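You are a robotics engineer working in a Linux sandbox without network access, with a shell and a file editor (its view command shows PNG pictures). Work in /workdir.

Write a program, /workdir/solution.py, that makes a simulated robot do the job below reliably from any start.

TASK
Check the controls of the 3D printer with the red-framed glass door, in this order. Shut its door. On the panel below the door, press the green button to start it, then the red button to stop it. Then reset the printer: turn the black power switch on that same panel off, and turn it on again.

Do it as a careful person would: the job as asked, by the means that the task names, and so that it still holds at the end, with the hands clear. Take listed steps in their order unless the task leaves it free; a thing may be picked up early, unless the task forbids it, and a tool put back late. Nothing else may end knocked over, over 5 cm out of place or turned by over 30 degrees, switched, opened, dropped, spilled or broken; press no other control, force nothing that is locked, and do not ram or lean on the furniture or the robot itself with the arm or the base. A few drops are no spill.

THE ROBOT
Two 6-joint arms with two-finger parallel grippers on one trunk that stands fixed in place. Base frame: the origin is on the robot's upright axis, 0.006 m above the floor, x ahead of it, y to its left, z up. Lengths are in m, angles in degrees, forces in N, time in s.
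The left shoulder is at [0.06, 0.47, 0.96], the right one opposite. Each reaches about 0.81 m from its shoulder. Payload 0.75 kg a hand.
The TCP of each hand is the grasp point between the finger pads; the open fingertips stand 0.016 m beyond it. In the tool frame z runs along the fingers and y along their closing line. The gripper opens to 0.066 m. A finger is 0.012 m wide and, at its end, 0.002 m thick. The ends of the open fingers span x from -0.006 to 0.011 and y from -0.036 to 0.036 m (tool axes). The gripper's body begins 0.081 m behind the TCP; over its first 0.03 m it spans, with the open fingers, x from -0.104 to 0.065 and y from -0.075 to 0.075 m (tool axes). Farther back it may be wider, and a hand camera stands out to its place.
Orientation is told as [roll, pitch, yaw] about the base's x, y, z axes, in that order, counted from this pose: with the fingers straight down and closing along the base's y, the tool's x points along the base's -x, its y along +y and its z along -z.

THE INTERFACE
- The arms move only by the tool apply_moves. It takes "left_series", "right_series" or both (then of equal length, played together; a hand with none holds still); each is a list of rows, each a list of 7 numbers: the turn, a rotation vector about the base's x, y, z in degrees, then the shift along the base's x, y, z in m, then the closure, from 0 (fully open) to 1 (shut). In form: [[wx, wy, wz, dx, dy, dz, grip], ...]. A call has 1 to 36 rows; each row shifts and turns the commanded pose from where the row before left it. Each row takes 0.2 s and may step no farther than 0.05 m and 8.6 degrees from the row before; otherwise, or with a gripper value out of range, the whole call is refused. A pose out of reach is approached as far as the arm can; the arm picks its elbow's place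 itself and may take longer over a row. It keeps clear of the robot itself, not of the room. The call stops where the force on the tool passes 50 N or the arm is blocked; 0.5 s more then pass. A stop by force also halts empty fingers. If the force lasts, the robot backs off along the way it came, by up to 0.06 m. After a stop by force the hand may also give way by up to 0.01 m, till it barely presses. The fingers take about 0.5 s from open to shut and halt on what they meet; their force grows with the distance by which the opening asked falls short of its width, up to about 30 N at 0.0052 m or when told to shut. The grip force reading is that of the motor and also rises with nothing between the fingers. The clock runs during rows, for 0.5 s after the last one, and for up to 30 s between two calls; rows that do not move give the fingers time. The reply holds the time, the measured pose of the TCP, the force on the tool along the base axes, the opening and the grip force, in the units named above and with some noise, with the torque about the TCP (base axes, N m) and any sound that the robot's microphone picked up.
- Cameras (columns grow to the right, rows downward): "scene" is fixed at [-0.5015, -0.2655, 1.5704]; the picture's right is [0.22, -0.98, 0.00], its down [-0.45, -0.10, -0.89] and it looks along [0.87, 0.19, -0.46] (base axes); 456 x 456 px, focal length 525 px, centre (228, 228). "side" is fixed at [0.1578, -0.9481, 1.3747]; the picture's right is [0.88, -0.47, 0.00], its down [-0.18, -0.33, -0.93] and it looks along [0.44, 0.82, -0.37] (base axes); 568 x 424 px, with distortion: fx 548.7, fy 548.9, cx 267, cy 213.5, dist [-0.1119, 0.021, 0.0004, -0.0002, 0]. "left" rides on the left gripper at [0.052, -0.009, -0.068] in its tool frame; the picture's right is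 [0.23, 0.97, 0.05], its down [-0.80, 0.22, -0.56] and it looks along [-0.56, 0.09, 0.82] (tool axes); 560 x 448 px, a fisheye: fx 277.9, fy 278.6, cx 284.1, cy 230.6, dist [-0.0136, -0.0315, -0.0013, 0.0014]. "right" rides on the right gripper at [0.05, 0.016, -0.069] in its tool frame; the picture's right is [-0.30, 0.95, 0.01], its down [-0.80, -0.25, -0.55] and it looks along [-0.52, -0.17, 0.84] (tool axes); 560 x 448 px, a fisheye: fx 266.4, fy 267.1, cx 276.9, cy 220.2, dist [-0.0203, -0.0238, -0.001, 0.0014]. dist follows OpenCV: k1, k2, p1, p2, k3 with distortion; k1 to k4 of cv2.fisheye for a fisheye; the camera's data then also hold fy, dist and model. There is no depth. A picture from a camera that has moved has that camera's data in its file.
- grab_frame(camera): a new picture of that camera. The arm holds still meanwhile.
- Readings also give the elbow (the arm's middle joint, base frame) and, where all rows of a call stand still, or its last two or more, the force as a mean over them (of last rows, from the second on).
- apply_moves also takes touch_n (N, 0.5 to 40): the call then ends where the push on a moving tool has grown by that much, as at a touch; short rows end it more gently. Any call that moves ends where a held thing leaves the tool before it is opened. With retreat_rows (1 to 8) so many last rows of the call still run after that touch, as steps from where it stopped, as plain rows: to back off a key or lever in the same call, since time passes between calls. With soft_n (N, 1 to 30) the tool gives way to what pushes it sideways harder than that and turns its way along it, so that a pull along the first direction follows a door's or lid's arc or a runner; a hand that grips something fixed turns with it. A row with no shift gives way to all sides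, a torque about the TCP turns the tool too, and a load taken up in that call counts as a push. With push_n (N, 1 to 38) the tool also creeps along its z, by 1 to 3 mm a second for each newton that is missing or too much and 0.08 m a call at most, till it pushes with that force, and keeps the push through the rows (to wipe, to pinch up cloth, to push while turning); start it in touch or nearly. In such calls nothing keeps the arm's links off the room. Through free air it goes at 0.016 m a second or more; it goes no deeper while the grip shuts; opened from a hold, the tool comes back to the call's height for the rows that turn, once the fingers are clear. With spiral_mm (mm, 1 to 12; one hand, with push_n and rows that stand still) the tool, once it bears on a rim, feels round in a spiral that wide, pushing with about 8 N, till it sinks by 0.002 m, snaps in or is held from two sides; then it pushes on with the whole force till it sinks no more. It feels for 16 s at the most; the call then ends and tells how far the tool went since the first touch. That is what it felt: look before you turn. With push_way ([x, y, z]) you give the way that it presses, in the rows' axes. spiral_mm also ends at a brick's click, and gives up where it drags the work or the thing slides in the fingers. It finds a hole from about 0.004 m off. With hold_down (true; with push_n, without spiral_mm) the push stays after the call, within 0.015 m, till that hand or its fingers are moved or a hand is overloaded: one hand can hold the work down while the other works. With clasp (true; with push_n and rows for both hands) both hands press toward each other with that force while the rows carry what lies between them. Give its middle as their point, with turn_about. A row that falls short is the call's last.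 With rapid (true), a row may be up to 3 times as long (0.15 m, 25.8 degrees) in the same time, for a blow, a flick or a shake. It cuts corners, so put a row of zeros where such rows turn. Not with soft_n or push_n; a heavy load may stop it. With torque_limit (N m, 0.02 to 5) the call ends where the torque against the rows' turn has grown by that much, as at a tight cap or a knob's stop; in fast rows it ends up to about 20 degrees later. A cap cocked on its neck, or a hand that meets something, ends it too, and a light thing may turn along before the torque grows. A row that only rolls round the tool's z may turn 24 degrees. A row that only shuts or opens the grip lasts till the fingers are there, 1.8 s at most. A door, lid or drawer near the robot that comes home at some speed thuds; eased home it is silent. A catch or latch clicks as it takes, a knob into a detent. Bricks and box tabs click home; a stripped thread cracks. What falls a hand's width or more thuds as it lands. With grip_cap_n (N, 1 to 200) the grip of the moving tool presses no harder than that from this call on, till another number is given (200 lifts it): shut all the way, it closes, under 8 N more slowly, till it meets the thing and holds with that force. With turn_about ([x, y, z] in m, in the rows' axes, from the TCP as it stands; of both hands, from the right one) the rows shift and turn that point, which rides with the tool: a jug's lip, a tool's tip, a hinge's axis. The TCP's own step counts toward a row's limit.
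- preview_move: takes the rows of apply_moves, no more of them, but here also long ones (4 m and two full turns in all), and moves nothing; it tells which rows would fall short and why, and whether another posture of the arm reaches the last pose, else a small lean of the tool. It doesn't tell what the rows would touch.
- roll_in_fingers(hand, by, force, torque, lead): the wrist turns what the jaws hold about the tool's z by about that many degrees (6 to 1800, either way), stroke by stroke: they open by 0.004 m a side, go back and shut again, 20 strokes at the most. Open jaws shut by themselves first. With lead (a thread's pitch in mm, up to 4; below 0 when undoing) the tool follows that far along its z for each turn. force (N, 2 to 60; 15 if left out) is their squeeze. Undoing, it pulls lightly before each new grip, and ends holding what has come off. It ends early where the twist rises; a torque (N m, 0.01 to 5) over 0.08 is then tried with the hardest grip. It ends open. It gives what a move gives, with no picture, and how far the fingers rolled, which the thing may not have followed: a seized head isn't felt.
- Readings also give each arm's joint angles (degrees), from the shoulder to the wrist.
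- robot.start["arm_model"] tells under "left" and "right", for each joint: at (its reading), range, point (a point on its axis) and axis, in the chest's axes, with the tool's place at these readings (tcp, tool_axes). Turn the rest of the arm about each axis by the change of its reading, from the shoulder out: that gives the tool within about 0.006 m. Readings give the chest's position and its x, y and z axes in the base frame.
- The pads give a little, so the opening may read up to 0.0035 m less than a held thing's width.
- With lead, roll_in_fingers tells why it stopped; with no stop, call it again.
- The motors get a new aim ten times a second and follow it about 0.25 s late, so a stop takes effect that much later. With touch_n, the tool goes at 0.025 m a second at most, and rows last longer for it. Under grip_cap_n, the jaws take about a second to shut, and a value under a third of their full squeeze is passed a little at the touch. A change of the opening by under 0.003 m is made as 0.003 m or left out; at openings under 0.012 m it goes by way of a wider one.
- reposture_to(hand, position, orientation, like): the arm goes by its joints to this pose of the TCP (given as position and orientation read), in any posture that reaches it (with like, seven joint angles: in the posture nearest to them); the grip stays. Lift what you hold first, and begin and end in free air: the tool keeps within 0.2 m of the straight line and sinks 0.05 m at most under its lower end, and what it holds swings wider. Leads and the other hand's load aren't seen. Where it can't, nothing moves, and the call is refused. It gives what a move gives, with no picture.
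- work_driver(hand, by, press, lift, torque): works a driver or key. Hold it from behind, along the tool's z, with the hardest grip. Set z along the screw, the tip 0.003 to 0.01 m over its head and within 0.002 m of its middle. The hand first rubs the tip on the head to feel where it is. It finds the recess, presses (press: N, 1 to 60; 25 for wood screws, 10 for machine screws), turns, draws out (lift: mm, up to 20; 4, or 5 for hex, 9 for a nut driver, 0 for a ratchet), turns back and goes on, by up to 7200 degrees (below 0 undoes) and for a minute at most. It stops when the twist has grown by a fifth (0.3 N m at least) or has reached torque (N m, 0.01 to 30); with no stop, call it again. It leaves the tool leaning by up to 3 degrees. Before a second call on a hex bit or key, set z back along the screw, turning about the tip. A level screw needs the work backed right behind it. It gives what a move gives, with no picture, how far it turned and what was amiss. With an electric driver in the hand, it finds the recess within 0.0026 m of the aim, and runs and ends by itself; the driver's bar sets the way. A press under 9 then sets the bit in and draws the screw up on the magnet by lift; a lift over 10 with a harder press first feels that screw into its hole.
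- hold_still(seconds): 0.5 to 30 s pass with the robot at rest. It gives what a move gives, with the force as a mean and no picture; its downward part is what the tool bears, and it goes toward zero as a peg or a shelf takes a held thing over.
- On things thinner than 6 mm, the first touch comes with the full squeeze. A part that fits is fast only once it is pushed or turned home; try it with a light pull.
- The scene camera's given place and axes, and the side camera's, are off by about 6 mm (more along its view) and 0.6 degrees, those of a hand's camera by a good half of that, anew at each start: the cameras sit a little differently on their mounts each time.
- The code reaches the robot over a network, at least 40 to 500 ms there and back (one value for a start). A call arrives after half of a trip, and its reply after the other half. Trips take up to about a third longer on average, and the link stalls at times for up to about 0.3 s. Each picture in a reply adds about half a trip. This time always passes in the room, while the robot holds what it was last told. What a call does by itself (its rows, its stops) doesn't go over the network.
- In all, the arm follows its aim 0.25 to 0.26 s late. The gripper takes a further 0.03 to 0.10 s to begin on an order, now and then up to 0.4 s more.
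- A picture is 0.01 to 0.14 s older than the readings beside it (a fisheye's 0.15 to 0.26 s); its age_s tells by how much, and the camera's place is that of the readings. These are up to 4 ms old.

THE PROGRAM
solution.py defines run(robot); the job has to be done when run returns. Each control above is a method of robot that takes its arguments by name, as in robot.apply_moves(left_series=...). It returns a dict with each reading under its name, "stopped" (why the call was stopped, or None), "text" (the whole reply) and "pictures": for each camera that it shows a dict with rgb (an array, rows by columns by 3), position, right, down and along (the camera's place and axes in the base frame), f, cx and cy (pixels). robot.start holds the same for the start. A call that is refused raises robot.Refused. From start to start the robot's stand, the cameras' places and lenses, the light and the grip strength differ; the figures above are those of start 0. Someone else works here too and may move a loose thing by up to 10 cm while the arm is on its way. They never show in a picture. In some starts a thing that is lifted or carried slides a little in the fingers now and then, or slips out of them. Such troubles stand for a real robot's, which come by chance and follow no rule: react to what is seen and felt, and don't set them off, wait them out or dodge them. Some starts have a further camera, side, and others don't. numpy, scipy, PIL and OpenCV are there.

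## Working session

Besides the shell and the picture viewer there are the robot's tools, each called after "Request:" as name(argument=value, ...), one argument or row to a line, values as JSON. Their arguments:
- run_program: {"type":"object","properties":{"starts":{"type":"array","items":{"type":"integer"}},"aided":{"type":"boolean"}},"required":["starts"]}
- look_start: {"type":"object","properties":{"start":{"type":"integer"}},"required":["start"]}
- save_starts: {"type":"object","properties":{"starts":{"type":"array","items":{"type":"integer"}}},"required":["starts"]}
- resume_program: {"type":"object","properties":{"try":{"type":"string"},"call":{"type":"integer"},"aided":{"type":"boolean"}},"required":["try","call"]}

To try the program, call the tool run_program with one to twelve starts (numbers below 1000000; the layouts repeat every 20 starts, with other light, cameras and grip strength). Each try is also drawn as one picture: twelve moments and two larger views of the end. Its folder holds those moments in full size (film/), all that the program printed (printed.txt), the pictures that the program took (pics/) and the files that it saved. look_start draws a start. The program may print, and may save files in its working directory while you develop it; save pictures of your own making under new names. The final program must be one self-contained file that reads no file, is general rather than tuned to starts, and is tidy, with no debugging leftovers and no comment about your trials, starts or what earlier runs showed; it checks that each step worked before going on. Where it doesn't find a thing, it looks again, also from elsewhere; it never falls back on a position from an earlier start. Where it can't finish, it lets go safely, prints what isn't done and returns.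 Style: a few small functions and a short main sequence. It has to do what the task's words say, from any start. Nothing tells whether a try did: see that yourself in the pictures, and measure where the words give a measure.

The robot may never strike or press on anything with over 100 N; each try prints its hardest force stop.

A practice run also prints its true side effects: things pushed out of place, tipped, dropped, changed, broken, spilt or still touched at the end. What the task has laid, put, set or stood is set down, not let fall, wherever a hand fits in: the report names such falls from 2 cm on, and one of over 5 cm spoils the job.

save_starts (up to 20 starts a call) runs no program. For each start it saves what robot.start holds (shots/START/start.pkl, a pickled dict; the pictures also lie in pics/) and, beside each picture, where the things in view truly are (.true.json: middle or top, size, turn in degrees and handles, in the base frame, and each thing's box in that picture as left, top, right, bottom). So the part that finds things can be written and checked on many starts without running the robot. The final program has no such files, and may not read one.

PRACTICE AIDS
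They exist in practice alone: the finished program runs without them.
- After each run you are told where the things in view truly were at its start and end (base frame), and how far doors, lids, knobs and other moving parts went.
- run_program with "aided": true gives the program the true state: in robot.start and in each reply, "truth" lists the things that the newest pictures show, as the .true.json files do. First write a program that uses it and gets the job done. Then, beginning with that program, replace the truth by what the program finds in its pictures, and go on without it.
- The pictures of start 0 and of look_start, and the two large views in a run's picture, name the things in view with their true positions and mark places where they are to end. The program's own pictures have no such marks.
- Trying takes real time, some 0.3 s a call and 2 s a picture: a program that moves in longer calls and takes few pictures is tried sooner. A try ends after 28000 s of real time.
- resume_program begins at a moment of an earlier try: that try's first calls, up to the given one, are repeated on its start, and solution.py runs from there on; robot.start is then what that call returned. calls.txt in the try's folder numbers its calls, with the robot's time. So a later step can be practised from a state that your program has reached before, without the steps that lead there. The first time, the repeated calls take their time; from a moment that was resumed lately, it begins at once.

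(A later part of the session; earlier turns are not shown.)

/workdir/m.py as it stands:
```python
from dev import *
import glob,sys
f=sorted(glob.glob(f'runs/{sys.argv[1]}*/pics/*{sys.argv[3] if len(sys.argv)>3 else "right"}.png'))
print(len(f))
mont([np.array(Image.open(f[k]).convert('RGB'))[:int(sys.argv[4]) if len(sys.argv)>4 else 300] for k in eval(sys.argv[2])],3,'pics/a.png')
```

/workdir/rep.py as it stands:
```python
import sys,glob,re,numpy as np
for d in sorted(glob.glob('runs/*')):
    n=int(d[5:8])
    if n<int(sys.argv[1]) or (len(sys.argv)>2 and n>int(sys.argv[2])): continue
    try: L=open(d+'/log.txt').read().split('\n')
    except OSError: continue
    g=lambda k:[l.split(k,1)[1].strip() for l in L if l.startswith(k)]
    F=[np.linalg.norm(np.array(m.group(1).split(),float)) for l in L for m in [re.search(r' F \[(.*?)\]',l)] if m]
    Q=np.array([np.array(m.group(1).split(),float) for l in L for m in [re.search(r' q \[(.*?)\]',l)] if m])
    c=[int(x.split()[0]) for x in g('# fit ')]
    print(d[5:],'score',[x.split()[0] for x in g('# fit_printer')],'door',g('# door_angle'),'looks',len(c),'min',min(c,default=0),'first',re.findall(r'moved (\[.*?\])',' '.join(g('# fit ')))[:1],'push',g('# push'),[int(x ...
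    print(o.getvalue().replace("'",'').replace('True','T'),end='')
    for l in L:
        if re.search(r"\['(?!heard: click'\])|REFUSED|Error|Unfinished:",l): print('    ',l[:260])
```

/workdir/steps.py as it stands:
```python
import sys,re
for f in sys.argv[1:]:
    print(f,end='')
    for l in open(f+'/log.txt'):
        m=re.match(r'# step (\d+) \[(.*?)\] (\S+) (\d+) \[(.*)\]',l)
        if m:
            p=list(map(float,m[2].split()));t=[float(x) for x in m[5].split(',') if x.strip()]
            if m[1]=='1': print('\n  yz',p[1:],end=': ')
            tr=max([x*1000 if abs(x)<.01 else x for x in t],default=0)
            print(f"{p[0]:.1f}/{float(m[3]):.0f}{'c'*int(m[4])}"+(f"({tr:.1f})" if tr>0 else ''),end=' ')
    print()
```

Request:
run_program(
  starts=[8,11,2,3,6,7,10,15],
)

```text
start 8: the program ran to its end; ended at 273 s after 184 calls; force stops 0; side effects: none; picture: runs/011_start8/film.png
truly, at the start (base frame, m): test printer door middle [0.431, 0.314, 1.095], turned to 108.1 degrees (shut 0.0, open 110.0); test printer print cube button middle [0.659, 0.049, 0.868], slid to -0.0 (shut 0.0, open 0.004); test printer stop button middle [0.665, -0.018, 0.868], slid to -0.0 (shut 0.0, open 0.004); test printer power switch middle [0.662, -0.086, 0.868], turned to 90.0 degrees (shut 0.0, open 90.0); viewing booth lamp dial middle [0.582, 0.887, 1.273], turned to 0.0 degrees (shut 0.0, open 150.0)
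truly, at the end (base frame, m): test printer door middle [0.672, 0.054, 1.095], turned to -0.0 degrees (shut 0.0, open 110.0); test printer print cube button middle [0.659, 0.049, 0.868], slid to -0.0 (shut 0.0, open 0.004); test printer stop button middle [0.665, -0.018, 0.868], slid to -0.0 (shut 0.0, open 0.004); test printer power switch middle [0.662, -0.086, 0.868], turned to 90.0 degrees (shut 0.0, open 90.0)
truly, parts that move: test printer door turns from 0 (shut) to 110 (open) degrees: 108.1 at the start, -0 to 108.1 on the way, -0 at the end; test printer print cube button slides from 0 (shut) to 4 (open) mm: -0 at the start, -0 to 4 on the way, -0 at the end; test printer stop button slides from 0 (shut) to 4 (open) mm: -0 at the start, -0 to 4 on the way, -0 at the end; test printer power switch turns from 0 (shut) to 90 (open) degrees: 90 at the start, -0 to 90 on the way, 90 at the end; viewing booth lamp dial turns from 0 (shut) to 150 (open) degrees: 0 at the start, 0 to 0 on the way, 0 at the end; test printer print head slides from 0 (shut) to 260 (open) mm: 0 at the start, 0 to 0 on the way, 0 at the end

start 11: the program ran to its end; ended at 226 s after 164 calls; force stops 0; side effects: none; picture: runs/011_start11/film.png
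truly, at the start (base frame, m): test printer door middle [0.392, 0.202, 1.095], turned to 67.0 degrees (shut 0.0, open 110.0); test printer print cube button middle [0.576, 0.059, 0.868], slid to -0.0 (shut 0.0, open 0.004); test printer stop button middle [0.572, -0.008, 0.868], slid to -0.0 (shut 0.0, open 0.004); test printer power switch middle [0.559, -0.075, 0.868], turned to 90.0 degrees (shut 0.0, open 90.0)
truly, at the end (base frame, m): test printer door middle [0.59, 0.063, 1.095], turned to -0.0 degrees (shut 0.0, open 110.0); test printer print cube button middle [0.576, 0.059, 0.868], slid to -0.0 (shut 0.0, open 0.004); test printer stop button middle [0.572, -0.008, 0.868], slid to -0.0 (shut 0.0, open 0.004); test printer power switch middle [0.559, -0.075, 0.868], turned to 90.0 degrees (shut 0.0, open 90.0); filament spool middle [0.603, -0.488, 0.851], turned 87.0 degrees
truly, parts that move: test printer door turns from 0 (shut) to 110 (open) degrees: 67 at the start, 0 to 67 on the way, -0 at the end; test printer print cube button slides from 0 (shut) to 4 (open) mm: -0 at the start, -0 to 4 on the way, -0 at the end; test printer stop button slides from 0 (shut) to 4 (open) mm: -0 at the start, -0 to 4 on the way, -0 at the end; test printer power switch turns from 0 (shut) to 90 (open) degrees: 90 at the start, -0 to 90 on the way, 90 at the end; test printer print head slides from 0 (shut) to 260 (open) mm: 0 at the start, 0 to 0 on the way, 0 at the end

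start 2: the program ran to its end; ended at 259 s after 153 calls; force stops 0; side effects: none; picture: runs/011_start2/film.png
truly, at the start (base frame, m): test printer door middle [0.444, 0.197, 1.103], turned to 84.5 degrees (shut 0.0, open 110.0); test printer print cube button middle [0.631, -0.022, 0.876], slid to -0.0 (shut 0.0, open 0.004); test printer stop button middle [0.623, -0.089, 0.876], slid to -0.0 (shut 0.0, open 0.004); test printer power switch middle [0.606, -0.155, 0.876], turned to 90.0 degrees (shut 0.0, open 90.0)
truly, at the end (base frame, m): test printer door middle [0.644, -0.019, 1.103], turned to 0.0 degrees (shut 0.0, open 110.0); test printer print cube button middle [0.631, -0.022, 0.876], slid to -0.0 (shut 0.0, open 0.004); test printer stop button middle [0.623, -0.089, 0.876], slid to -0.0 (shut 0.0, open 0.004); test printer power switch middle [0.606, -0.155, 0.876], turned to 90.0 degrees (shut 0.0, open 90.0)
truly, parts that move: test printer door turns from 0 (shut) to 110 (open) degrees: 84.5 at the start, 0 to 84.5 on the way, 0 at the end; test printer print cube button slides from 0 (shut) to 4 (open) mm: -0 at the start, -0 to 4 on the way, -0 at the end; test printer stop button slides from 0 (shut) to 4 (open) mm: -0 at the start, -0 to 4 on the way, -0 at the end; test printer power switch turns from 0 (shut) to 90 (open) degrees: 90 at the start, -0 to 90 on the way, 90 at the end; test printer print head slides from 0 (shut) to 260 (open) mm: 0 at the start, 0 to 0 on the way, 0 at the end

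start 3: the program ran to its end; ended at 243 s after 133 calls; force stops 0; side effects: none; picture: runs/011_start3/film.png
truly, at the start (base frame, m): test printer door middle [0.444, 0.147, 1.098], turned to 66.7 degrees (shut 0.0, open 110.0); test printer print cube button middle [0.633, 0.013, 0.871], slid to -0.0 (shut 0.0, open 0.004); test printer stop button middle [0.632, -0.055, 0.871], slid to -0.0 (shut 0.0, open 0.004); test printer power switch middle [0.621, -0.122, 0.871], turned to 90.0 degrees (shut 0.0, open 90.0)
truly, at the end (base frame, m): test printer door middle [0.646, 0.017, 1.098], turned to 0.0 degrees (shut 0.0, open 110.0); test printer print cube button middle [0.633, 0.013, 0.871], slid to -0.0 (shut 0.0, open 0.004); test printer stop button middle [0.632, -0.055, 0.871], slid to -0.0 (shut 0.0, open 0.004); test printer power switch middle [0.621, -0.122, 0.871], turned to 90.0 degrees (shut 0.0, open 90.0)
truly, parts that move: test printer door turns from 0 (shut) to 110 (open) degrees: 66.7 at the start, 0 to 66.7 on the way, 0 at the end; test printer print cube button slides from 0 (shut) to 4 (open) mm: -0 at the start, -0 to 4 on the way, -0 at the end; test printer stop button slides from 0 (shut) to 4 (open) mm: -0 at the start, -0 to 4 on the way, -0 at the end; test printer power switch turns from 0 (shut) to 90 (open) degrees: 90 at the start, -0 to 90 on the way, 90 at the end; test printer print head slides from 0 (shut) to 260 (open) mm: 0 at the start, 0 to 0 on the way, 0 at the end

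start 6: the program ran to its end; ended at 227 s after 153 calls; force stops 0; side effects: none; picture: runs/011_start6/film.png
truly, at the start (base frame, m): test printer door middle [0.308, 0.158, 1.087], turned to 86.5 degrees (shut 0.0, open 110.0); test printer print cube button middle [0.518, -0.047, 0.86], slid to -0.0 (shut 0.0, open 0.004); test printer stop button middle [0.517, -0.114, 0.86], slid to -0.0 (shut 0.0, open 0.004); test printer power switch middle [0.507, -0.182, 0.86], turned to 90.0 degrees (shut 0.0, open 90.0)
truly, at the end (base frame, m): test printer door middle [0.531, -0.043, 1.087], turned to -0.0 degrees (shut 0.0, open 110.0); test printer print cube button middle [0.518, -0.047, 0.86], slid to -0.0 (shut 0.0, open 0.004); test printer stop button middle [0.517, -0.114, 0.86], slid to -0.0 (shut 0.0, open 0.004); test printer power switch middle [0.507, -0.182, 0.86], turned to 90.0 degrees (shut 0.0, open 90.0)
truly, parts that move: test printer door turns from 0 (shut) to 110 (open) degrees: 86.5 at the start, 0 to 86.5 on the way, -0 at the end; test printer print cube button slides from 0 (shut) to 4 (open) mm: -0 at the start, -0 to 4 on the way, -0 at the end; test printer stop button slides from 0 (shut) to 4 (open) mm: -0 at the start, -0 to 4 on the way, -0 at the end; test printer power switch turns from 0 (shut) to 90 (open) degrees: 90 at the start, -0 to 90 on the way, 90 at the end; test printer print head slides from 0 (shut) to 260 (open) mm: 0 at the start, 0 to 0 on the way, 0 at the end

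start 7: the program ran to its end; ended at 224 s after 151 calls; force stops 2, the hardest at 50 N; side effects: none; picture: runs/011_start7/film.png
truly, at the start (base frame, m): test printer door middle [0.438, 0.139, 1.09], turned to 66.8 degrees (shut 0.0, open 110.0); test printer print cube button middle [0.631, 0.011, 0.862], slid to -0.0 (shut 0.0, open 0.004); test printer stop button middle [0.632, -0.057, 0.862], slid to -0.0 (shut 0.0, open 0.004); test printer power switch middle [0.623, -0.125, 0.862], turned to 90.0 degrees (shut 0.0, open 90.0)
truly, at the end (base frame, m): test printer door middle [0.644, 0.015, 1.09], turned to -0.0 degrees (shut 0.0, open 110.0); test printer print cube button middle [0.631, 0.011, 0.862], slid to -0.0 (shut 0.0, open 0.004); test printer stop button middle [0.632, -0.057, 0.862], slid to -0.0 (shut 0.0, open 0.004); test printer power switch middle [0.623, -0.125, 0.862], turned to 90.0 degrees (shut 0.0, open 90.0)
truly, parts that move: test printer door turns from 0 (shut) to 110 (open) degrees: 66.8 at the start, -0 to 66.8 on the way, -0 at the end; test printer print cube button slides from 0 (shut) to 4 (open) mm: -0 at the start, -0 to 4 on the way, -0 at the end; test printer stop button slides from 0 (shut) to 4 (open) mm: -0 at the start, -0 to 4 on the way, -0 at the end; test printer power switch turns from 0 (shut) to 90 (open) degrees: 90 at the start, -0 to 90 on the way, 90 at the end; test printer print head slides from 0 (shut) to 260 (open) mm: 0 at the start, 0 to 0 on the way, 0 at the end

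start 10: the program ran to its end; ended at 216 s after 142 calls; force stops 0; side effects: none; picture: runs/011_start10/film.png
truly, at the start (base frame, m): test printer door middle [0.479, 0.046, 1.091], turned to 73.5 degrees (shut 0.0, open 110.0); test printer print cube button middle [0.676, -0.113, 0.864], slid to -0.0 (shut 0.0, open 0.004); test printer stop button middle [0.674, -0.181, 0.864], slid to -0.0 (shut 0.0, open 0.004); test printer power switch middle [0.664, -0.248, 0.864], turned to 90.0 degrees (shut 0.0, open 90.0)
truly, at the end (base frame, m): test printer door middle [0.69, -0.11, 1.091], turned to -0.0 degrees (shut 0.0, open 110.0); test printer print cube button middle [0.676, -0.113, 0.864], slid to -0.0 (shut 0.0, open 0.004); test printer stop button middle [0.674, -0.181, 0.864], slid to -0.0 (shut 0.0, open 0.004); test printer power switch middle [0.664, -0.248, 0.864], turned to 90.0 degrees (shut 0.0, open 90.0)
truly, parts that move: test printer door turns from 0 (shut) to 110 (open) degrees: 73.5 at the start, -0 to 73.5 on the way, -0 at the end; test printer print cube button slides from 0 (shut) to 4 (open) mm: -0 at the start, -0 to 4 on the way, -0 at the end; test printer stop button slides from 0 (shut) to 4 (open) mm: -0 at the start, -0 to 4 on the way, -0 at the end; test printer power switch turns from 0 (shut) to 90 (open) degrees: 90 at the start, -0 to 90 on the way, 90 at the end; viewing booth lamp dial turns from 0 (shut) to 150 (open) degrees: 0 at the start, 0 to 0 on the way, 0 at the end; test printer print head slides from 0 (shut) to 260 (open) mm: 0 at the start, 0 to 0 on the way, 0 at the end

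start 15: the program ran to its end; ended at 213 s after 137 calls; force stops 0; side effects: none; picture: runs/011_start15/film.png
truly, at the start (base frame, m): test printer door middle [0.556, -0.348, 1.1], turned to 59.4 degrees (shut 0.0, open 110.0); test printer print cube button middle [0.607, -0.549, 0.873], slid to -0.0 (shut 0.0, open 0.004); test printer stop button middle [0.559, -0.596, 0.873], slid to -0.0 (shut 0.0, open 0.004); test printer power switch middle [0.505, -0.638, 0.873], turned to 90.0 degrees (shut 0.0, open 90.0)
truly, at the end (base frame, m): test printer door middle [0.619, -0.555, 1.1], turned to -0.0 degrees (shut 0.0, open 110.0); test printer print cube button middle [0.607, -0.549, 0.873], slid to -0.0 (shut 0.0, open 0.004); test printer stop button middle [0.559, -0.596, 0.873], slid to -0.0 (shut 0.0, open 0.004); test printer power switch middle [0.505, -0.638, 0.873], turned to -0.0 degrees (shut 0.0, open 90.0); build plate middle [0.752, -0.685, 0.969], turned 45.0 degrees
truly, parts that move: test printer door turns from 0 (shut) to 110 (open) degrees: 59.4 at the start, 0 to 59.4 on the way, -0 at the end; test printer print cube button slides from 0 (shut) to 4 (open) mm: -0 at the start, -0 to 4 on the way, -0 at the end; test printer stop button slides from 0 (shut) to 4 (open) mm: -0 at the start, -0 to 4 on the way, -0 at the end; test printer power switch turns from 0 (shut) to 90 (open) degrees: 90 at the start, -0 to 90 on the way, -0 at the end; test printer print head slides from 0 (shut) to 260 (open) mm: 0 at the start, 0 to 0 on the way, 0 at the end
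FAILED Unfinished("the fingertips couldn't be lined up")
```

```bash
cd /workdir && python3 rep.py 11
```

```text
011_start10 score [204, 249] door [38.3, 6.8] looks 15 min 106 first [[-3.2 12.2 12.3]] push [T [ 2 -1 -1], T [-1 2 -2], T [-1 0 1]] [] sw [45, -42, -42, 45] Fmax 36 elb 122.0
011_start11 score [203, 232] door [4.1] looks 16 min 126 first [[-1.4 5.8 12.3]] push [T [ 3 6 -4], T [ 0 10 -4], T [-2 9 -5]] [] sw [45, -42, -42, 45] Fmax 41 elb 117.0
011_start15 score [177, 259] door [7.2] looks 20 min 54 first [[-11.2 20.9 4.8]] push [T [ 2 -1 2], T [-1 0 -1], T [-1 0 -1]] [] sw [45, -42, -42] Fmax 34 elb 155.0
     Traceback (most recent call last): File "solution.py", line 793, in run try: _run(Spy(robot)) ~~~~^^^^^^^^^^^^ File "solution.py", line 743, in run turn_switch(line_up(panels, SWITCH), position) ~~~~~~~~~~~^^^^^^^^^^^^^^^^^^^^^^^^^^^^^^^^^^^ File "solution.py"
011_start2 score [172, 204] door [19.4, 7.2] looks 17 min 58 first [[-8.8 7.5 18.3]] push [T [-1 1 -2], T [ 0 8 -2], T [-1 5 -2]] [] sw [45, -42, -42, 45] Fmax 37 elb 115.0
011_start3 score [209, 236] door [21.0, 4.7] looks 14 min 105 first [[ 3. -19.5 1.4]] push [T [ 0 -1 -1], T [-1 0 -2], T [0 3 0]] [] sw [45, -45, -45, 45] Fmax 38 elb 110.0
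011_start6 score [167, 198] door [17.5, 7.4] looks 16 min 96 first [[ 0.3 -19.8 12.6]] push [T [ 4 -1 1], T [-1 0 -2], T [-1 1 -1]] [] sw [45, -42, -45, 45] Fmax 33 elb 138.0
011_start7 score [186, 222] door [19.0, 4.1] looks 15 min 99 first [[16.3 1. 0.5]] push [T [ 4 0 -3], T [-5 5 0], T [-2 -1 1]] [] sw [45, -45, -45, 48] Fmax 47 elb 109.0
     81 apply r 1 t 135 p [603.9 9.9 871.3] q [ 52 64 48 90 -42 -70] F [-1 5 0] M [-1 2 25] w 1.4 ['stopped in row 1 (right hand): the force on the tool passed its limit at 50 N (the readings are from after the stop); the commanded pose is now the measured one']
     103 apply r 1 t 156 p [606. -59.8 874.1] q [ 49 56 65 81 -47 -59] F [-6 0 1] M [-1 4 29] w 0.1 ['stopped in row 1 (right hand): the force on the tool passed its limit at 50 N (the readings are from after the stop); the commanded pose is now the measured one']
011_start8 score [171, 200] door [20.1, 5.0] looks 18 min 98 first [[ 4.7 -6.6 -2.3]] push [T [ 4 -1 -6], T [-2 -1 -2], T [-2 0 1]] [] sw [45, -42, -42, 45] Fmax 45 elb 117.0
```

```bash
cd /workdir && sed -i "s/print(f\"{p\[0\]:.1f}\//print(f\"{p[0]:.0f},{p[1]-p0[1]:.0f},{p[2]-p0[2]:.0f}\//; s/if m\[1\]=='1': print/if m[1]=='1': p0=p;print/" steps.py; python3 steps.py runs/011_start11 runs/011_start7; sed -n '/latch_door DONE/,/step 1 /p' runs/011_start11/log.txt | grep "glide\|# fit" | cut -c1-120;  sed -n '/turn_switch DONE/,$p' runs/011_start15/log.txt | grep "# fit" | cut -c1-100; python3 m.py 011_start15 -8,-7,-6,-5,-2,-1
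```

```text
runs/011_start11
runs/011_start7
# glide want [ 288 2419 -3756 540 1339 -1228] miss [ 16 9 2 45 -33 -4] off [ -7 33 106 32 -47 14]
# fit 276 tip [ -47.9 -227.9 -46.2] moved [ 1.5 -4.5 -0.3] rot [ 0.7 -0.1 -0.4]
# glide want [-281 343 -791 399 365 -676] miss [ 7 -6 48 -54 -34 49] off [ 32 24 154 -37 -71 65]
# fit 258 tip [ -19.9 -223.8 -47.1] moved [-1.3 0.4 -1.9] rot [ 0.9 0.2 -0.4]
# glide want [ 246 -366 657 -187 -172 455] miss [ 0 83 21 -73 -52 46] off [-11 314 34 -21 8 48]
# glide want [-272 264 -730 378 287 -603] miss [-17 12 -47 13 49 -11] off [ 12 38 93 -9 -11 41]
# fit 265 tip [ -15.3 -222.2 -43. ] moved [ 1.2 -0.7 -0.3] rot [ 0.9 0. -0.1]
# glide want [ 387 -706 1417 -737 -461 1163] miss [ -8 -1 39 -31 18 45] off [-19 288 65 -26 41 75]
# glide want [ 30 -255 701 86 -1459 271] miss [ 1 -12 22 -21 8 3] off [-16 277 76 -33 44 65]
# fit 273 tip [ -47.9 -286.6 -42.1] moved [0.3 3.8 1.5] rot [ 0.5 -0.6 -1.2]
# glide want [-271 323 -597 52 91 -327] miss [-1 -2 19 14 22 8] off [ 16 32 127 -14 -3 53]
# fit 205 tip [ -19.4 -293.8 -45.3] moved [-0.9 -3.4 0.4] rot [ 0.5 -0. -0.5]
# glide want [ 271 -268 509 -24 -164 273] miss [ -6 29 -35 -4 -24 -14] off [-22 310 33 -21 17 50]
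# glide want [-276 251 -550 67 265 -355] miss [ -5 -16 34 15 -21 7] off [ 12 17 156 -3 -31 58]
# fit 211 tip [ -19.6 -291.8 -45.6] moved [-1.6 0.7 -1.1] rot [ 0.7 -0.2 -0.5]
# glide want [ 371 -578 1155 -274 -398 762] miss [-22 -47 54 -9 55 28] off [-42 255 97 -27 78 81]
# glide want [ -265 -810 1962 -1243 -306 1491] miss [ -4 11 -105 98 -8 -125] off [ 9 280 -26 76 53 -55]
# fit 233 tip [ -45.5 -354. -30.6] moved [2.5 2.9 0.2] rot [ 0.4 -0.9 -1. ]
# glide want [ 244 426 248 -688 -916 5377] miss [ -2 -10 46 -27 -5 32] off [-37 12 51 22 51 10]
# fit 140 tip [ -67. -360.2 -44.9] moved [-0.5 -1.1 1.2] rot [ 1. -1. -1.4]
# glide want [-314 228 -533 -108 270 -175] miss [-14 -6 18 -38 29 40] off [ -3 9 164 -9 5 96]
# fit 126 tip [ -38.4 -359.3 -46.4] moved [-3. -1.4 -0.5] rot [ 0.5 -0.7 -1.4]
# glide want [ 311 -149 314 235 -264 16] miss [ -6 12 -22 -15 -25 44] off [-42 288 16 -22 27 46]
# glide want [-315 163 -396 -154 310 -218] miss [ -7 0 3 -16 -19 -5] off [ -6 10 162 -14 -23 79]
# fit 127 tip [ -34.9 -358.2 -45.6] moved [ 0.6 0.4 -0.8] rot [ 0.5 -0.4 -1.3]
# glide want [-236 126 -349 -69 285 -168] miss [ 13 2 -12 33 -21 3] off [ 10 12 148 24 -39 84]
# glide want [ 397 -246 561 188 -368 229] miss [ 14 2 -34 17 -3 -44] off [-27 287 -12 -1 32 -11]
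# glide want [ -63 -527 192 603 673 4114] miss [ -4 -27 42 -15 33 14] off [ 2 260 39 -18 0 13]
# fit 232 tip [ -47.2 -358.1 -33.5] moved [3.2 0.2 0.1] rot [ 1.1 -0.7 -1.2]
# glide want [ 35 7 35 -42 -72 125] miss [ -9 -4 -18 13 14 -23] off [-40 254 9 27 46 -14]
# fit 228 tip [ -49.2 -358. -32.6] moved [-0.2 -0.1 0.2] rot [ 0.5 -0.8 -1.1]
# glide want [ 220 438 104 -599 -821 -3528] miss [ 2 2 22 -7 -3 -14] off [-36 13 38 14 40 71]
# fit 139 tip [ -65.4 -356.2 -48.3] moved [ 1.1 2.5 -1.7] rot [-0.4 1.3 -1. ]
# glide want [-334 21 -322 -11 457 -356] miss [ -1 18 -24 -14 -30 12] off [ 2 31 128 3 -40 87]
# fit 141 tip [ -39.1 -358.2 -44.5] moved [-3.6 -0.4 0.3] rot [ 0.5 1. -0.5]
# glide want [-289 179 -382 -189 314 -39] miss [ -4 -25 18 -6 34 -48] off [ -1 1 153 1 3 36]
# glide want [ 384 -310 698 140 -385 304] miss [ 4 -15 24 -2 0 49] off [-32 254 55 -16 40 42]
# glide want [ -46 -450 -20 791 616 -5582] miss [ 1 6 -20 6 5 19] off [ 1 264 130 -15 -3 76]
# fit 235 tip [ -46.8 -359.3 -32.5] moved [ 3. -2.1 0.7] rot [-0. -0.6 -1. ]
# glide want [ 712 -342 764 330 -568 374] miss [ 2 -9 15 -44 -11 46] off [-32 253 62 -59 29 73]
# fit 226 tip [ -50.1 -358.7 -33.7] moved [-0.1 0.1 -0.1] rot [-0.1 -2.4 -4. ]
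# fit 88 tip [ -65.6 -355.2 -48. ] moved [ 0.2 2.5 -1.3] rot [-2.5 -1.3 -3.5]
# fit 55 tip [ -35.3 -354.6 -41.9] moved [0.2 1.9 1.1] rot [-3.4 1.5 2.6]
# fit 60 tip [ -36.9 -359. -44.5] moved [-1. -0.3 1.4] rot [-2.8 -1.1 -2.2]
# fit 57 tip [ -36.4 -357.4 -43. ] moved [-0.4 -0.3 2.5] rot [-3.2 -1.2 -2.1]
# fit 54 tip [ -35.9 -357.8 -43.3] moved [-0. -0.6 1.9] rot [-3.3 -1.4 -2.1]
# fit 61 tip [ -36.8 -356.1 -44.1] moved [0. 0.6 1.4] rot [-2.3 -0.2 0.2]
# fit 56 tip [ -35. -356.3 -43.2] moved [1.6 2.8 1.2] rot [-2.9 2.4 4.1]
23
```

View /workdir/pics/a.png

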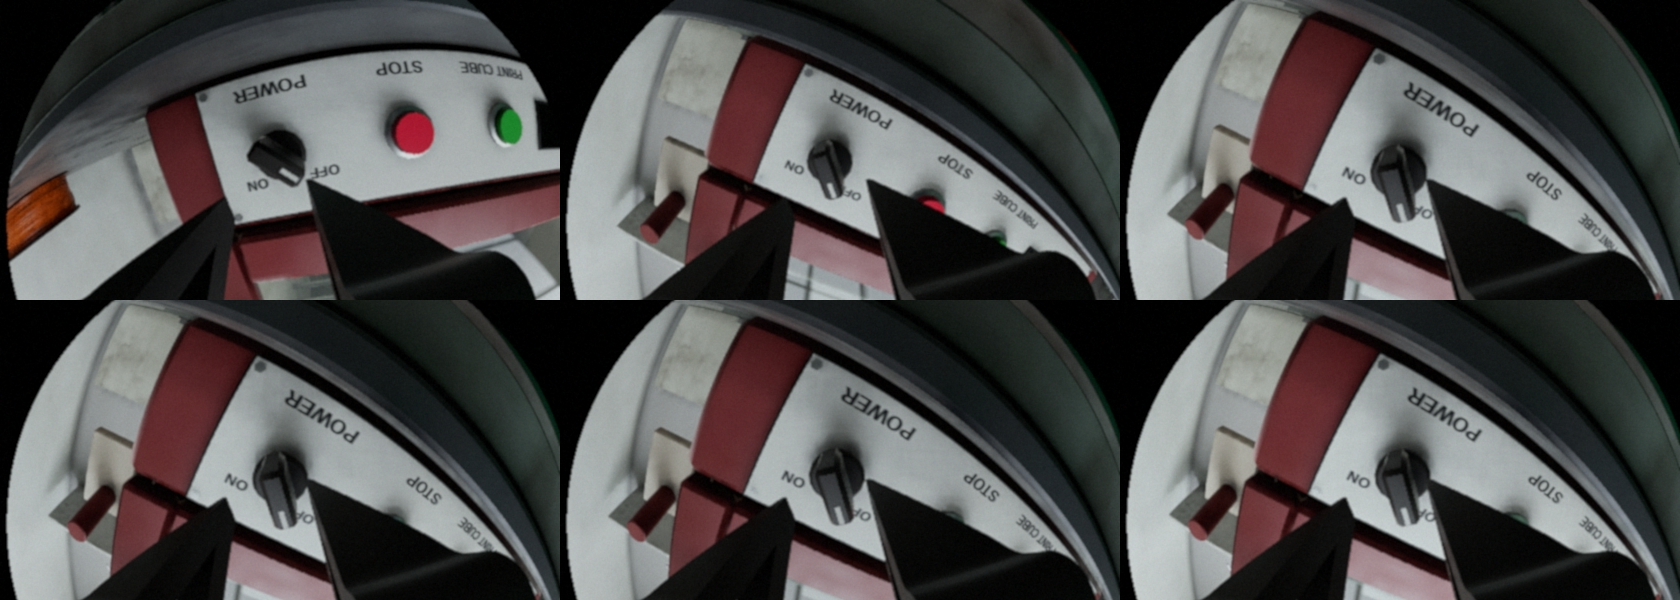

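```bash
cd /workdir && wc -l p*.py && cat p1_vision.py p2_arm.py
```

```text
  205 p1_vision.py
  188 p2_arm.py
  114 p3_panel.py
  239 p4_main.py
  746 total
"""Shut the 3D printer's door, start and stop the printer, and switch it off and on again."""
from dataclasses import dataclass

import cv2
import numpy as np
from scipy.ndimage import gaussian_filter1d
from scipy.optimize import least_squares
from scipy.spatial.distance import cdist
from scipy.spatial.transform import Rotation

# The printer's axes start at the foot of the door's hinge: x into the printer, y to the left, z up.
# The door's axes are the same when it is shut. Lengths are in m, angles in degrees.
DOOR_WIDTH, DOOR_HEIGHT, DOOR_THICK, DOOR_BAR = 0.436, 0.364, 0.014, 0.032
GREEN_BUTTON = np.array([-0.011, -0.2228, -0.0455])
RED_BUTTON = np.array([-0.011, -0.2904, -0.0455])
SWITCH = np.array([0.0, -0.358, -0.0455])
LEAST_OPEN = 30.0
RED, GREEN, LIGHT = range(3)
X, Y, Z = np.eye(3)
RANDOM = np.random.default_rng(0)


def turn(axis, degrees):
    """Rotation matrix (or a stack of them) about an axis."""
    return Rotation.from_rotvec(np.multiply.outer(degrees, axis), degrees=True).as_matrix()


@dataclass
class Printer:
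    hinge: np.ndarray
    yaw: float
    door: float


def marks(points, colour, weight):
    """Rows of (x, y, z, colour, weight): a positive weight expects that colour there, a negative one doesn't."""
    return np.c_[points, np.full(len(points), colour), np.full(len(points), weight)]


def edge(points, inward, colour, weight=1.0):
    return np.r_[marks(points + inward, colour, weight), marks(points - inward, colour, -weight)]


def door_marks():
    """The four red bars of the door's frame."""
    half = DOOR_BAR / 2
    corners = np.array([[DOOR_THICK / 2, -y, z] for y, z in [(half, half), (DOOR_WIDTH - half, half),
                        (DOOR_WIDTH - half, DOOR_HEIGHT - half), (half, DOOR_HEIGHT - half)]])
    parts = []
    for a, b, across in zip(corners, np.roll(corners, -1, 0), (Z, Y, Z, Y)):
        line = np.linspace(a, b, 9)[1:-1]
        for side in (half * across, -half * across, DOOR_THICK / 2 * X, -DOOR_THICK / 2 * X):
            parts.append(edge(line + 1.2 * side, -0.6 * side, RED))
    return np.concatenate(parts)


def front_marks():
    """What shows of the printer's base from afar: red around the panel, and the two buttons."""
    parts = [marks(np.linspace([0.008, -0.02, -0.0126], [0.008, -0.42, -0.0126], 16), RED, 2),
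             marks(np.linspace([0.0, -0.05, -0.06], [0.0, -0.25, -0.06], 8), RED, -2),
             marks(np.linspace([0.045, -0.04, 0.005], [0.045, -0.4, 0.005], 16), RED, -1)]
    for y in (-0.02, -0.412):
        line = np.linspace([0.002, y, -0.025], [0.002, y, -0.08], 3)
        parts += [marks(line, RED, 2), marks(line + 0.03 * Y, RED, -1), marks(line - 0.03 * Y, RED, -1)]
    for button, colour in ((GREEN_BUTTON, GREEN), (RED_BUTTON, RED)):
        around = button * [0, 1, 1] + 0.028 * np.array([Y, -Y, Z, -Z])
        parts += [marks([button + 0.003 * X], colour, 16), marks(around, colour, -4)]
    return np.concatenate(parts)


DOOR_MARKS, FRONT_MARKS = door_marks(), front_marks()
DOOR_LINES = DOOR_MARKS[:, :3].reshape(4, 8, -1, 3).mean(1).reshape(-1, 3)
FRONT_LINES = FRONT_MARKS[(FRONT_MARKS[:, 3] == RED) & (FRONT_MARKS[:, 4] > 0), :3]


def project(picture, points):
    """Pixel columns and rows of points given in the base frame."""
    axes = np.array([picture["right"], picture["down"], picture["along"]])
    x, y, z = np.moveaxis((points - picture["position"]) @ axes.T, -1, 0)
    off_axis = np.hypot(x, y) + 1e-9
    angle = np.arctan2(off_axis, z)
    if picture.get("model") == "fisheye":
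        radius, terms = np.minimum(angle, 1.6), picture["dist"]
    else:
        radius, terms = np.tan(np.minimum(angle, 0.9)), picture.get("dist", [0, 0])[:2]
    scale = radius * np.polyval([*terms[::-1], 1], radius ** 2) / off_axis
    return np.array([picture["cx"] - 0.5 + picture["f"] * scale * x,
                     picture["cy"] - 0.5 + picture.get("fy", picture["f"]) * scale * y])


def sample(image, pixels):
    return cv2.remap(image, *np.float32(pixels), cv2.INTER_LINEAR)


class View:
    """A picture as maps of how red, how green and how light it is."""

    def __init__(self, picture):
        self.picture, self.on_hand = picture, picture.get("model") == "fisheye"
        r, g, b = np.moveaxis(picture["rgb"].astype(np.float32), -1, 0)
        total = r + g + b + 30
        red = ((r - g - np.abs(g - b) / 2) / total - 0.04) / 0.09
        green = ((g - (r + np.maximum(r, b)) / 2) / total - 0.03) / 0.15
        light = (total - 30) / np.percentile(total, 90)
        self.maps = np.clip(np.dstack([red, green, light]), 0, 1).astype(np.float32)

    def matcher(self, blur):
        """A function that tells how well marks agree with the picture, blurred by so many degrees."""
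        maps = cv2.GaussianBlur(self.maps, (0, 0), self.picture["f"] * np.radians(blur))

        def match(model, points):
            seen = sample(maps, project(self.picture, points))
            return seen[:, np.arange(len(model)), model[:, 3].astype(int)] @ model[:, 4]
        return match

    def red_matcher(self, slack):
        """A function that tells how much red lies within some degrees of points, less the points that miss it."""
        smooth = cv2.GaussianBlur(self.maps, (0, 0), 1)
        reach = np.float32(self.picture["f"] * np.radians(slack))
        red = np.uint8(smooth[..., RED] > 0.45)
        outline = RANDOM.permutation(np.argwhere(red > cv2.erode(red, None))[:, ::-1]) / reach
        spots = np.float32([[-99, -99], *outline[np.unique(np.round(outline * 1.5), axis=0, return_index=True)[1]]])
        in_sight = np.float32(smooth[..., LIGHT] > 0.2)

        def match(points):
            pixels = project(self.picture, points)
            gaps = cdist(pixels.reshape(2, -1).T / reach, spots, "sqeuclidean").reshape(len(points), -1, len(spots))
            missed = sample(in_sight, pixels) * (1 - np.exp(-gaps.min(2)))
            return np.exp(-gaps.min(1)).sum(1) - missed.sum(1)
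        return match


def evolve(score, guesses, keep=60, rounds=30):
    """The best of the guesses, improved by differential evolution."""
    values = np.concatenate([score(part) for part in np.array_split(guesses, 1 + len(guesses) // 500)])
    for _ in range(rounds):
        best = np.argsort(-values)[:keep]
        guesses, values = guesses[best], values[best]
        a, b = guesses[RANDOM.integers(keep, size=(2, keep))]
        leaders = guesses[RANDOM.integers(keep // 4, size=keep)]
        trials = guesses + RANDOM.random((keep, 1)) * (leaders - guesses + a - b)
        tried = score(trials)
        better = tried > values
        guesses[better], values[better] = trials[better], tried[better]
    return guesses[np.argmax(values)]


def place(points, guesses, heading):
    """Points of the printer (heading 3) or of its door (heading 4) in the base frame, for each guess."""
    return points @ turn(Z, -guesses[:, heading]) + guesses[:, None, :3]


def rough_guesses(views):
    """A few guesses at (hinge x, y, z, the printer's yaw, the door's yaw) that account for the red in view."""
    matchers = [view.red_matcher(6 if view.on_hand else 2.2) for view in views]

    def score(guesses):
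        points = np.hstack([place(DOOR_LINES, guesses, 4), place(FRONT_LINES, guesses, 3)])
        return sum(match(points) for match in matchers)

    for yaw in range(-75, 35, 22):
        guesses = RANDOM.uniform([0.35, -0.65, 0.82, yaw, LEAST_OPEN], [0.95, 0.55, 1.0, yaw + 22, 120], (8000, 5))
        guesses[:, 4] = guesses[:, 3] - guesses[:, 4]
        yield evolve(score, guesses, rounds=20)


def refine_guess(views, guess):
    """(How well it fits, the printer) for the best fit near a guess, allowing for each camera's pointing error."""
    doubt = np.repeat([3.0 if view.on_hand else 0.5 for view in views], 3)
    spread, guess = np.r_[0.02, 0.02, 0.02, 5, 3, doubt], np.r_[guess, 0 * doubt]
    model = np.r_[DOOR_MARKS, FRONT_MARKS]

    def score(guesses):
        points = np.hstack([place(DOOR_MARKS[:, :3], guesses, 4), place(FRONT_MARKS[:, :3], guesses, 3)])
        total = -0.5 * np.sum((guesses[:, 5:] / doubt) ** 2, 1) - 100 * (guesses[:, 3] - guesses[:, 4] < LEAST_OPEN)
        for view, match, error in zip(views, matchers, np.hsplit(guesses[:, 5:], len(views))):
            eye = view.picture["position"]
            total += match(model, (points - eye) @ turn(error, 1) + eye)
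        return total

    for blur, shake in ((1.0, 1), (0.4, 0.2)):
        matchers = [view.matcher(blur * (1 + view.on_hand)) for view in views]
        guess = evolve(score, RANDOM.normal(guess, shake * spread, (1500, len(spread))), keep=80, rounds=80)
    return score(guess[None])[0], Printer(guess[:3], guess[3], guess[3] - guess[4])


def fit_printer(views):
    return max((refine_guess(views, guess) for guess in rough_guesses(views)), key=lambda fit: fit[0])


def door_angle(views, printer):
    """How far the door stands open, once the hinge's place is known."""
    matchers = [view.matcher(0.6) for view in views]

    def score(guesses):
        points = place(DOOR_MARKS[:, :3], guesses, 3)
        moved = np.sum(((guesses[:, :3] - printer.hinge) / 0.01) ** 2, 1)
        return sum(match(DOOR_MARKS, points) for match in matchers) - moved

    guesses = np.c_[RANDOM.normal(printer.hinge, 0.008, (4000, 3)), printer.yaw - RANDOM.uniform(-3, 125, 4000)]
    return printer.yaw - evolve(score, guesses)[3]


def grab(robot, camera):
    return View(robot.grab_frame(camera=camera)["pictures"][camera])


# The arm

FINGERS_DOWN = np.diag([-1.0, 1.0, -1.0])
FINGERTIP = 0.016
# The outline of a finger's end as the hand's camera sees it, in the tool's axes, from the fingertip.
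FINGER_OUTLINE = np.array([[0.0141, 0.0095, -0.02], [0.0098, 0.0004, 0], [0, 0, 0], [-0.0104, 0.0028, -0.03]])
JOINTS = [0, 1, 3, 4, 5, 6]
# Balls (x, y, z, radius) around the shut hand in the tool's axes; all but the fingers' have room to spare.
HAND_BALLS = np.array([[0, 0, 0.008, 0.004], [0, 0, -0.02, 0.016], [0, 0, -0.055, 0.034], [0.05, 0, -0.08, 0.04],
                       [0, 0.05, -0.11, 0.055], [0, -0.05, -0.11, 0.055], [-0.085, 0, -0.115, 0.055],
                       [0, 0, -0.155, 0.06]])
BALL_RADII = np.r_[HAND_BALLS[:, 3], 0.06, 0.06, 0.06, 0.06, 0.09, 0.06, 0.06]
ROBOT_BOXES = [([-0.25, -0.61, 0.78], [0.18, 0.61, 0.835]), ([-0.26, -0.05, 0.8], [-0.15, 0.05, 1.5]),
               ([-0.3, -0.15, 1.42], [-0.08, 0.15, 1.7]),
               ([-0.14, 0.41, 0.8], [0.12, 0.53, 0.98]), ([-0.14, -0.53, 0.8], [0.12, -0.41, 0.98])]
ROBOT = [(np.zeros(3), np.eye(3), *np.array(box)) for box in ROBOT_BOXES]
# The bench, all that stands on it, and the wall at its right end, in the printer's axes.
ROOM_BOXES = [([-0.065, -1, -1], [0.7, 2, -0.09]), ([0.0, -1, -0.09], [0.7, 2, 0.7]), ([-2, -2, -1], [1, -0.97, 1])]
# The door's leaf and its handle, in the door's axes.
DOOR_BOXES = [([0, -DOOR_WIDTH, 0], [DOOR_THICK, 0, DOOR_HEIGHT]), ([-0.045, -0.412, 0.065], [0, -0.39, 0.205])]


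class Unfinished(Exception):
    """A step could not be done."""


def twist(to, start):
    """The rotation vector, in degrees, from one set of axes to another."""
    return Rotation.from_matrix(to @ np.swapaxes(start, -1, -2)).as_rotvec(degrees=True)


def pointing(yaw, dip, roll=0.0):
    """Tool axes with the fingers headed along yaw and dipped below level; with no roll the camera is below."""
    return turn(Z, yaw) @ turn(Y, dip - 90) @ FINGERS_DOWN @ turn(Z, roll)


def obstacles(printer, door_angles=None, margin=0.0):
    """Boxes to keep clear of, as (origin, axes, low corner, high corner)."""
    groups = [(printer.hinge, printer.yaw, ROOM_BOXES)]
    groups += [(printer.hinge, printer.yaw - angle, DOOR_BOXES) for angle in door_angles or [printer.door]]
    return [(origin, turn(Z, yaw), np.array(low) - margin, np.array(high) + margin)
            for origin, yaw, boxes in groups for low, high in boxes] + ROBOT


class Arm:
    """One arm: its kinematics, its planning and its moves. Poses are (fingertip position, tool axes)."""

    def __init__(self, robot, side):
        self.robot, self.side, self.reply, self.grip, self.clicks = robot, side, robot.start, 0.0, 0
        model = {name: np.array(value) for name, value in robot.start["arm_model"][side].items()}
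        chest = robot.start["chest position"]
        self.zero, self.limits = model["at"][JOINTS], model["range"][JOINTS].T
        self.pivots, self.axes = model["point"][JOINTS] + chest, model["axis"][JOINTS]
        self.tcp, self.tool_axes = model["tcp"] + chest, model["tool_axes"].T
        self.command = self.zero
        # Where friction leaves each joint, counted from its command, after it has turned down and up.
        self.lag = np.array([[0.2, 2.0, 0.6, 0.3, 0.5, 0.3], [-0.15, 0.2, -0.2, -0.2, -0.2, -0.2]])

    def read(self, name):
        return np.array(self.reply[f"{self.side}_{name}"])

    def pose(self):
        axes = Rotation.from_euler("xyz", self.read("orientation"), degrees=True).as_matrix() @ FINGERS_DOWN
        return self.read("position") + FINGERTIP * axes[:, 2], axes

    def posture(self):
        return self.exactly(*self.pose(), self.read("joint angles")[JOINTS])

    def forward(self, joints):
        """Fingertip, tool axes and the centres of the balls around hand and arm, for one posture or many."""
        turned, shift, places = np.eye(3), np.zeros(3), []
        for pivot, axis, angle in zip(self.pivots, self.axes, (joints - self.zero).T):
            places.append(turned @ pivot + shift)
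            turned = turned @ turn(axis, angle)
            shift = places[-1] - turned @ pivot
        tcp, axes = turned @ self.tcp + shift, turned @ self.tool_axes
        shoulder, elbow, wrist = places[1], places[2], places[4]
        balls = [*(tcp + axes @ ball[:3] for ball in HAND_BALLS), *np.linspace(wrist, elbow, 5),
                 *np.linspace(elbow, shoulder, 5)[1:3]]
        return tcp + FINGERTIP * axes[..., 2], axes, np.stack(balls, -2)

    @staticmethod
    def clearance(balls, boxes):
        """How far each ball is from the nearest box and, for the hand's, from the upper arm."""
        gaps = np.linalg.norm(balls[..., None, :] - balls[..., None, -2:, :], axis=-1).min(-1) - 0.04
        gaps[..., len(HAND_BALLS):] = 1
        for origin, axes, low, high in boxes:
            local = (balls - origin) @ axes
            beyond = np.maximum(low - local, local - high)
            gaps = np.minimum(gaps, np.linalg.norm(np.maximum(beyond, 0), axis=-1) + np.minimum(beyond.max(-1), 0))
        return gaps - BALL_RADII

    def exactly(self, tip, axes, near):
        """The posture, near a given one, that has this pose."""
        def misfit(joints):
            at, turned, _ = self.forward(joints)
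            return np.r_[1000 * (at - tip), twist(turned, axes), 0.02 * (joints - near)]
        return least_squares(misfit, near, method="lm").x

    def reach(self, tip, axes, boxes, near, insist=1.0, leeway=0.001, strict=True):
        """A posture clear of the boxes with the fingertip there and its axes much like these, or None.

        The wrist stays bent the way it is in near, and the elbow is never quite straight."""
        low, high = self.limits + [[6], [-6]]
        low[2] = 32
        low[4], high[4] = (20, 108) if near[4] > 0 else (low[4], -20)

        def misfit(joints):
            at, turned, balls = self.forward(joints)
            return np.r_[(at - tip) / leeway, 1000 * np.minimum(self.clearance(balls, boxes), 0),
                         insist * twist(turned, axes), 0.02 * (joints - near)]
        fit = least_squares(misfit, np.clip(near, low, high), bounds=(low, high), max_nfev=60)
        return fit.x if not strict or np.abs(fit.fun[:-9]).max() < 4 else None

    def route(self, start, goal, boxes):
        """Postures that lead from start to goal, by two waypoints, clear of the boxes."""
        def paths(detours):
            corners = np.linspace(start, goal, 4) + np.pad(detours.reshape(-1, 2, 6), ((0, 0), (1, 1), (0, 0)))
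            return corners, np.hstack([np.linspace(corners[:, i], corners[:, i + 1], 16, axis=1) for i in range(3)])

        def gaps(path):
            return self.clearance(self.forward(path.reshape(-1, 6))[2], boxes).min(1).reshape(path.shape[:2])

        def score(detours):
            path = paths(detours)[1]
            steps, crowding = np.linalg.norm(np.diff(path, axis=1), axis=2), np.maximum(0.04 - gaps(path), 0) ** 2
            return -np.sum(steps ** 2 + 1e5 * (1 + steps) * crowding[:, 1:], 1)

        for spread in (15, 30, 45):
            detours = RANDOM.normal(0, spread, (300, 12)) * np.linspace(0, 1, 300)[:, None]
            corners, path = paths(evolve(score, detours, keep=40, rounds=25))
            room = gaps(path)[0]
            within = np.all((corners > self.limits[0] + 3) & (corners < self.limits[1] - 3))
            if within and room.min() > min(room[0], room[-1], 0.02) - 0.005:
                return corners[0]
        raise Unfinished(f"no clear way for the {self.side} arm")

    def travel(self, goal, boxes):
        """Go to a posture through free air, in hops so short that the arm keeps to the planned way."""
        if goal is None:
            raise Unfinished(f"the {self.side} arm can't reach")
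        corners = self.route(self.posture(), goal, boxes)
        for start, end in zip(corners, corners[1:]):
            for joints in np.linspace(start, end, 2 + int(np.abs(end - start).max() / 25))[1:]:
                self.hop(joints)

    def hop(self, joints):
        tip, axes, _ = self.forward(joints)
        self.reply = self.robot.reposture_to(
            hand=self.side, position=(tip - FINGERTIP * axes[:, 2]).tolist(), like=np.insert(joints, 2, 0).tolist(),
            orientation=Rotation.from_matrix(axes @ FINGERS_DOWN).as_euler("xyz", degrees=True).tolist())
        self.command = joints
        if self.reply["stopped"]:
            raise Unfinished(self.reply["stopped"])

    def play(self, commands):
        """Command these postures, one a row. Tells whether the arm got through; if not, it stays where it stopped."""
        tips, axes, _ = self.forward(np.vstack([self.command, commands]))
        shifts = np.diff(tips - FINGERTIP * axes[:, :, 2], axis=0)
        rows = np.c_[twist(axes[1:], axes[:-1]), shifts, np.full(len(shifts), self.grip)].tolist()
        for first in range(0, len(rows), 36):
            self.reply = self.robot.apply_moves(**{f"{self.side}_series": rows[first:first + 36]})
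            self.clicks += any(line.startswith("heard") and "click" in line for line in self.reply["text"].splitlines())
            if self.reply["stopped"]:
                self.hop(self.posture() - self.lag.mean(0))
                return False
        self.command = commands[-1]
        return True

    def set_grip(self, closure):
        self.grip = closure
        self.play([self.command] * 2)

    def glide(self, tip, axes, step):
        """Move straight to a pose close by, leading each joint's command by what its friction holds back."""
        (start, turned), postures = self.pose(), [self.posture()]
        swing = twist(axes, turned)
        count = 1 + int(max(np.linalg.norm(tip - start) / step, np.linalg.norm(swing) / 6))
        for part in np.arange(1, count + 1) / count:
            postures.append(self.exactly(start + part * (tip - start), turn(swing, part) @ turned, postures[-1]))
        change = postures[-1] - postures[0]
        lag = np.where(np.abs(change) < 0.08, postures[0] - self.command, np.choose(change > 0, self.lag))
        if self.play(np.array(postures) - lag):
            now = self.posture()
            learnt = np.array([change <= -0.08, change >= 0.08]) & (np.abs(now - postures[-1]) < 1.5)
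            self.lag += 0.7 * learnt * (now - self.command - self.lag)
```

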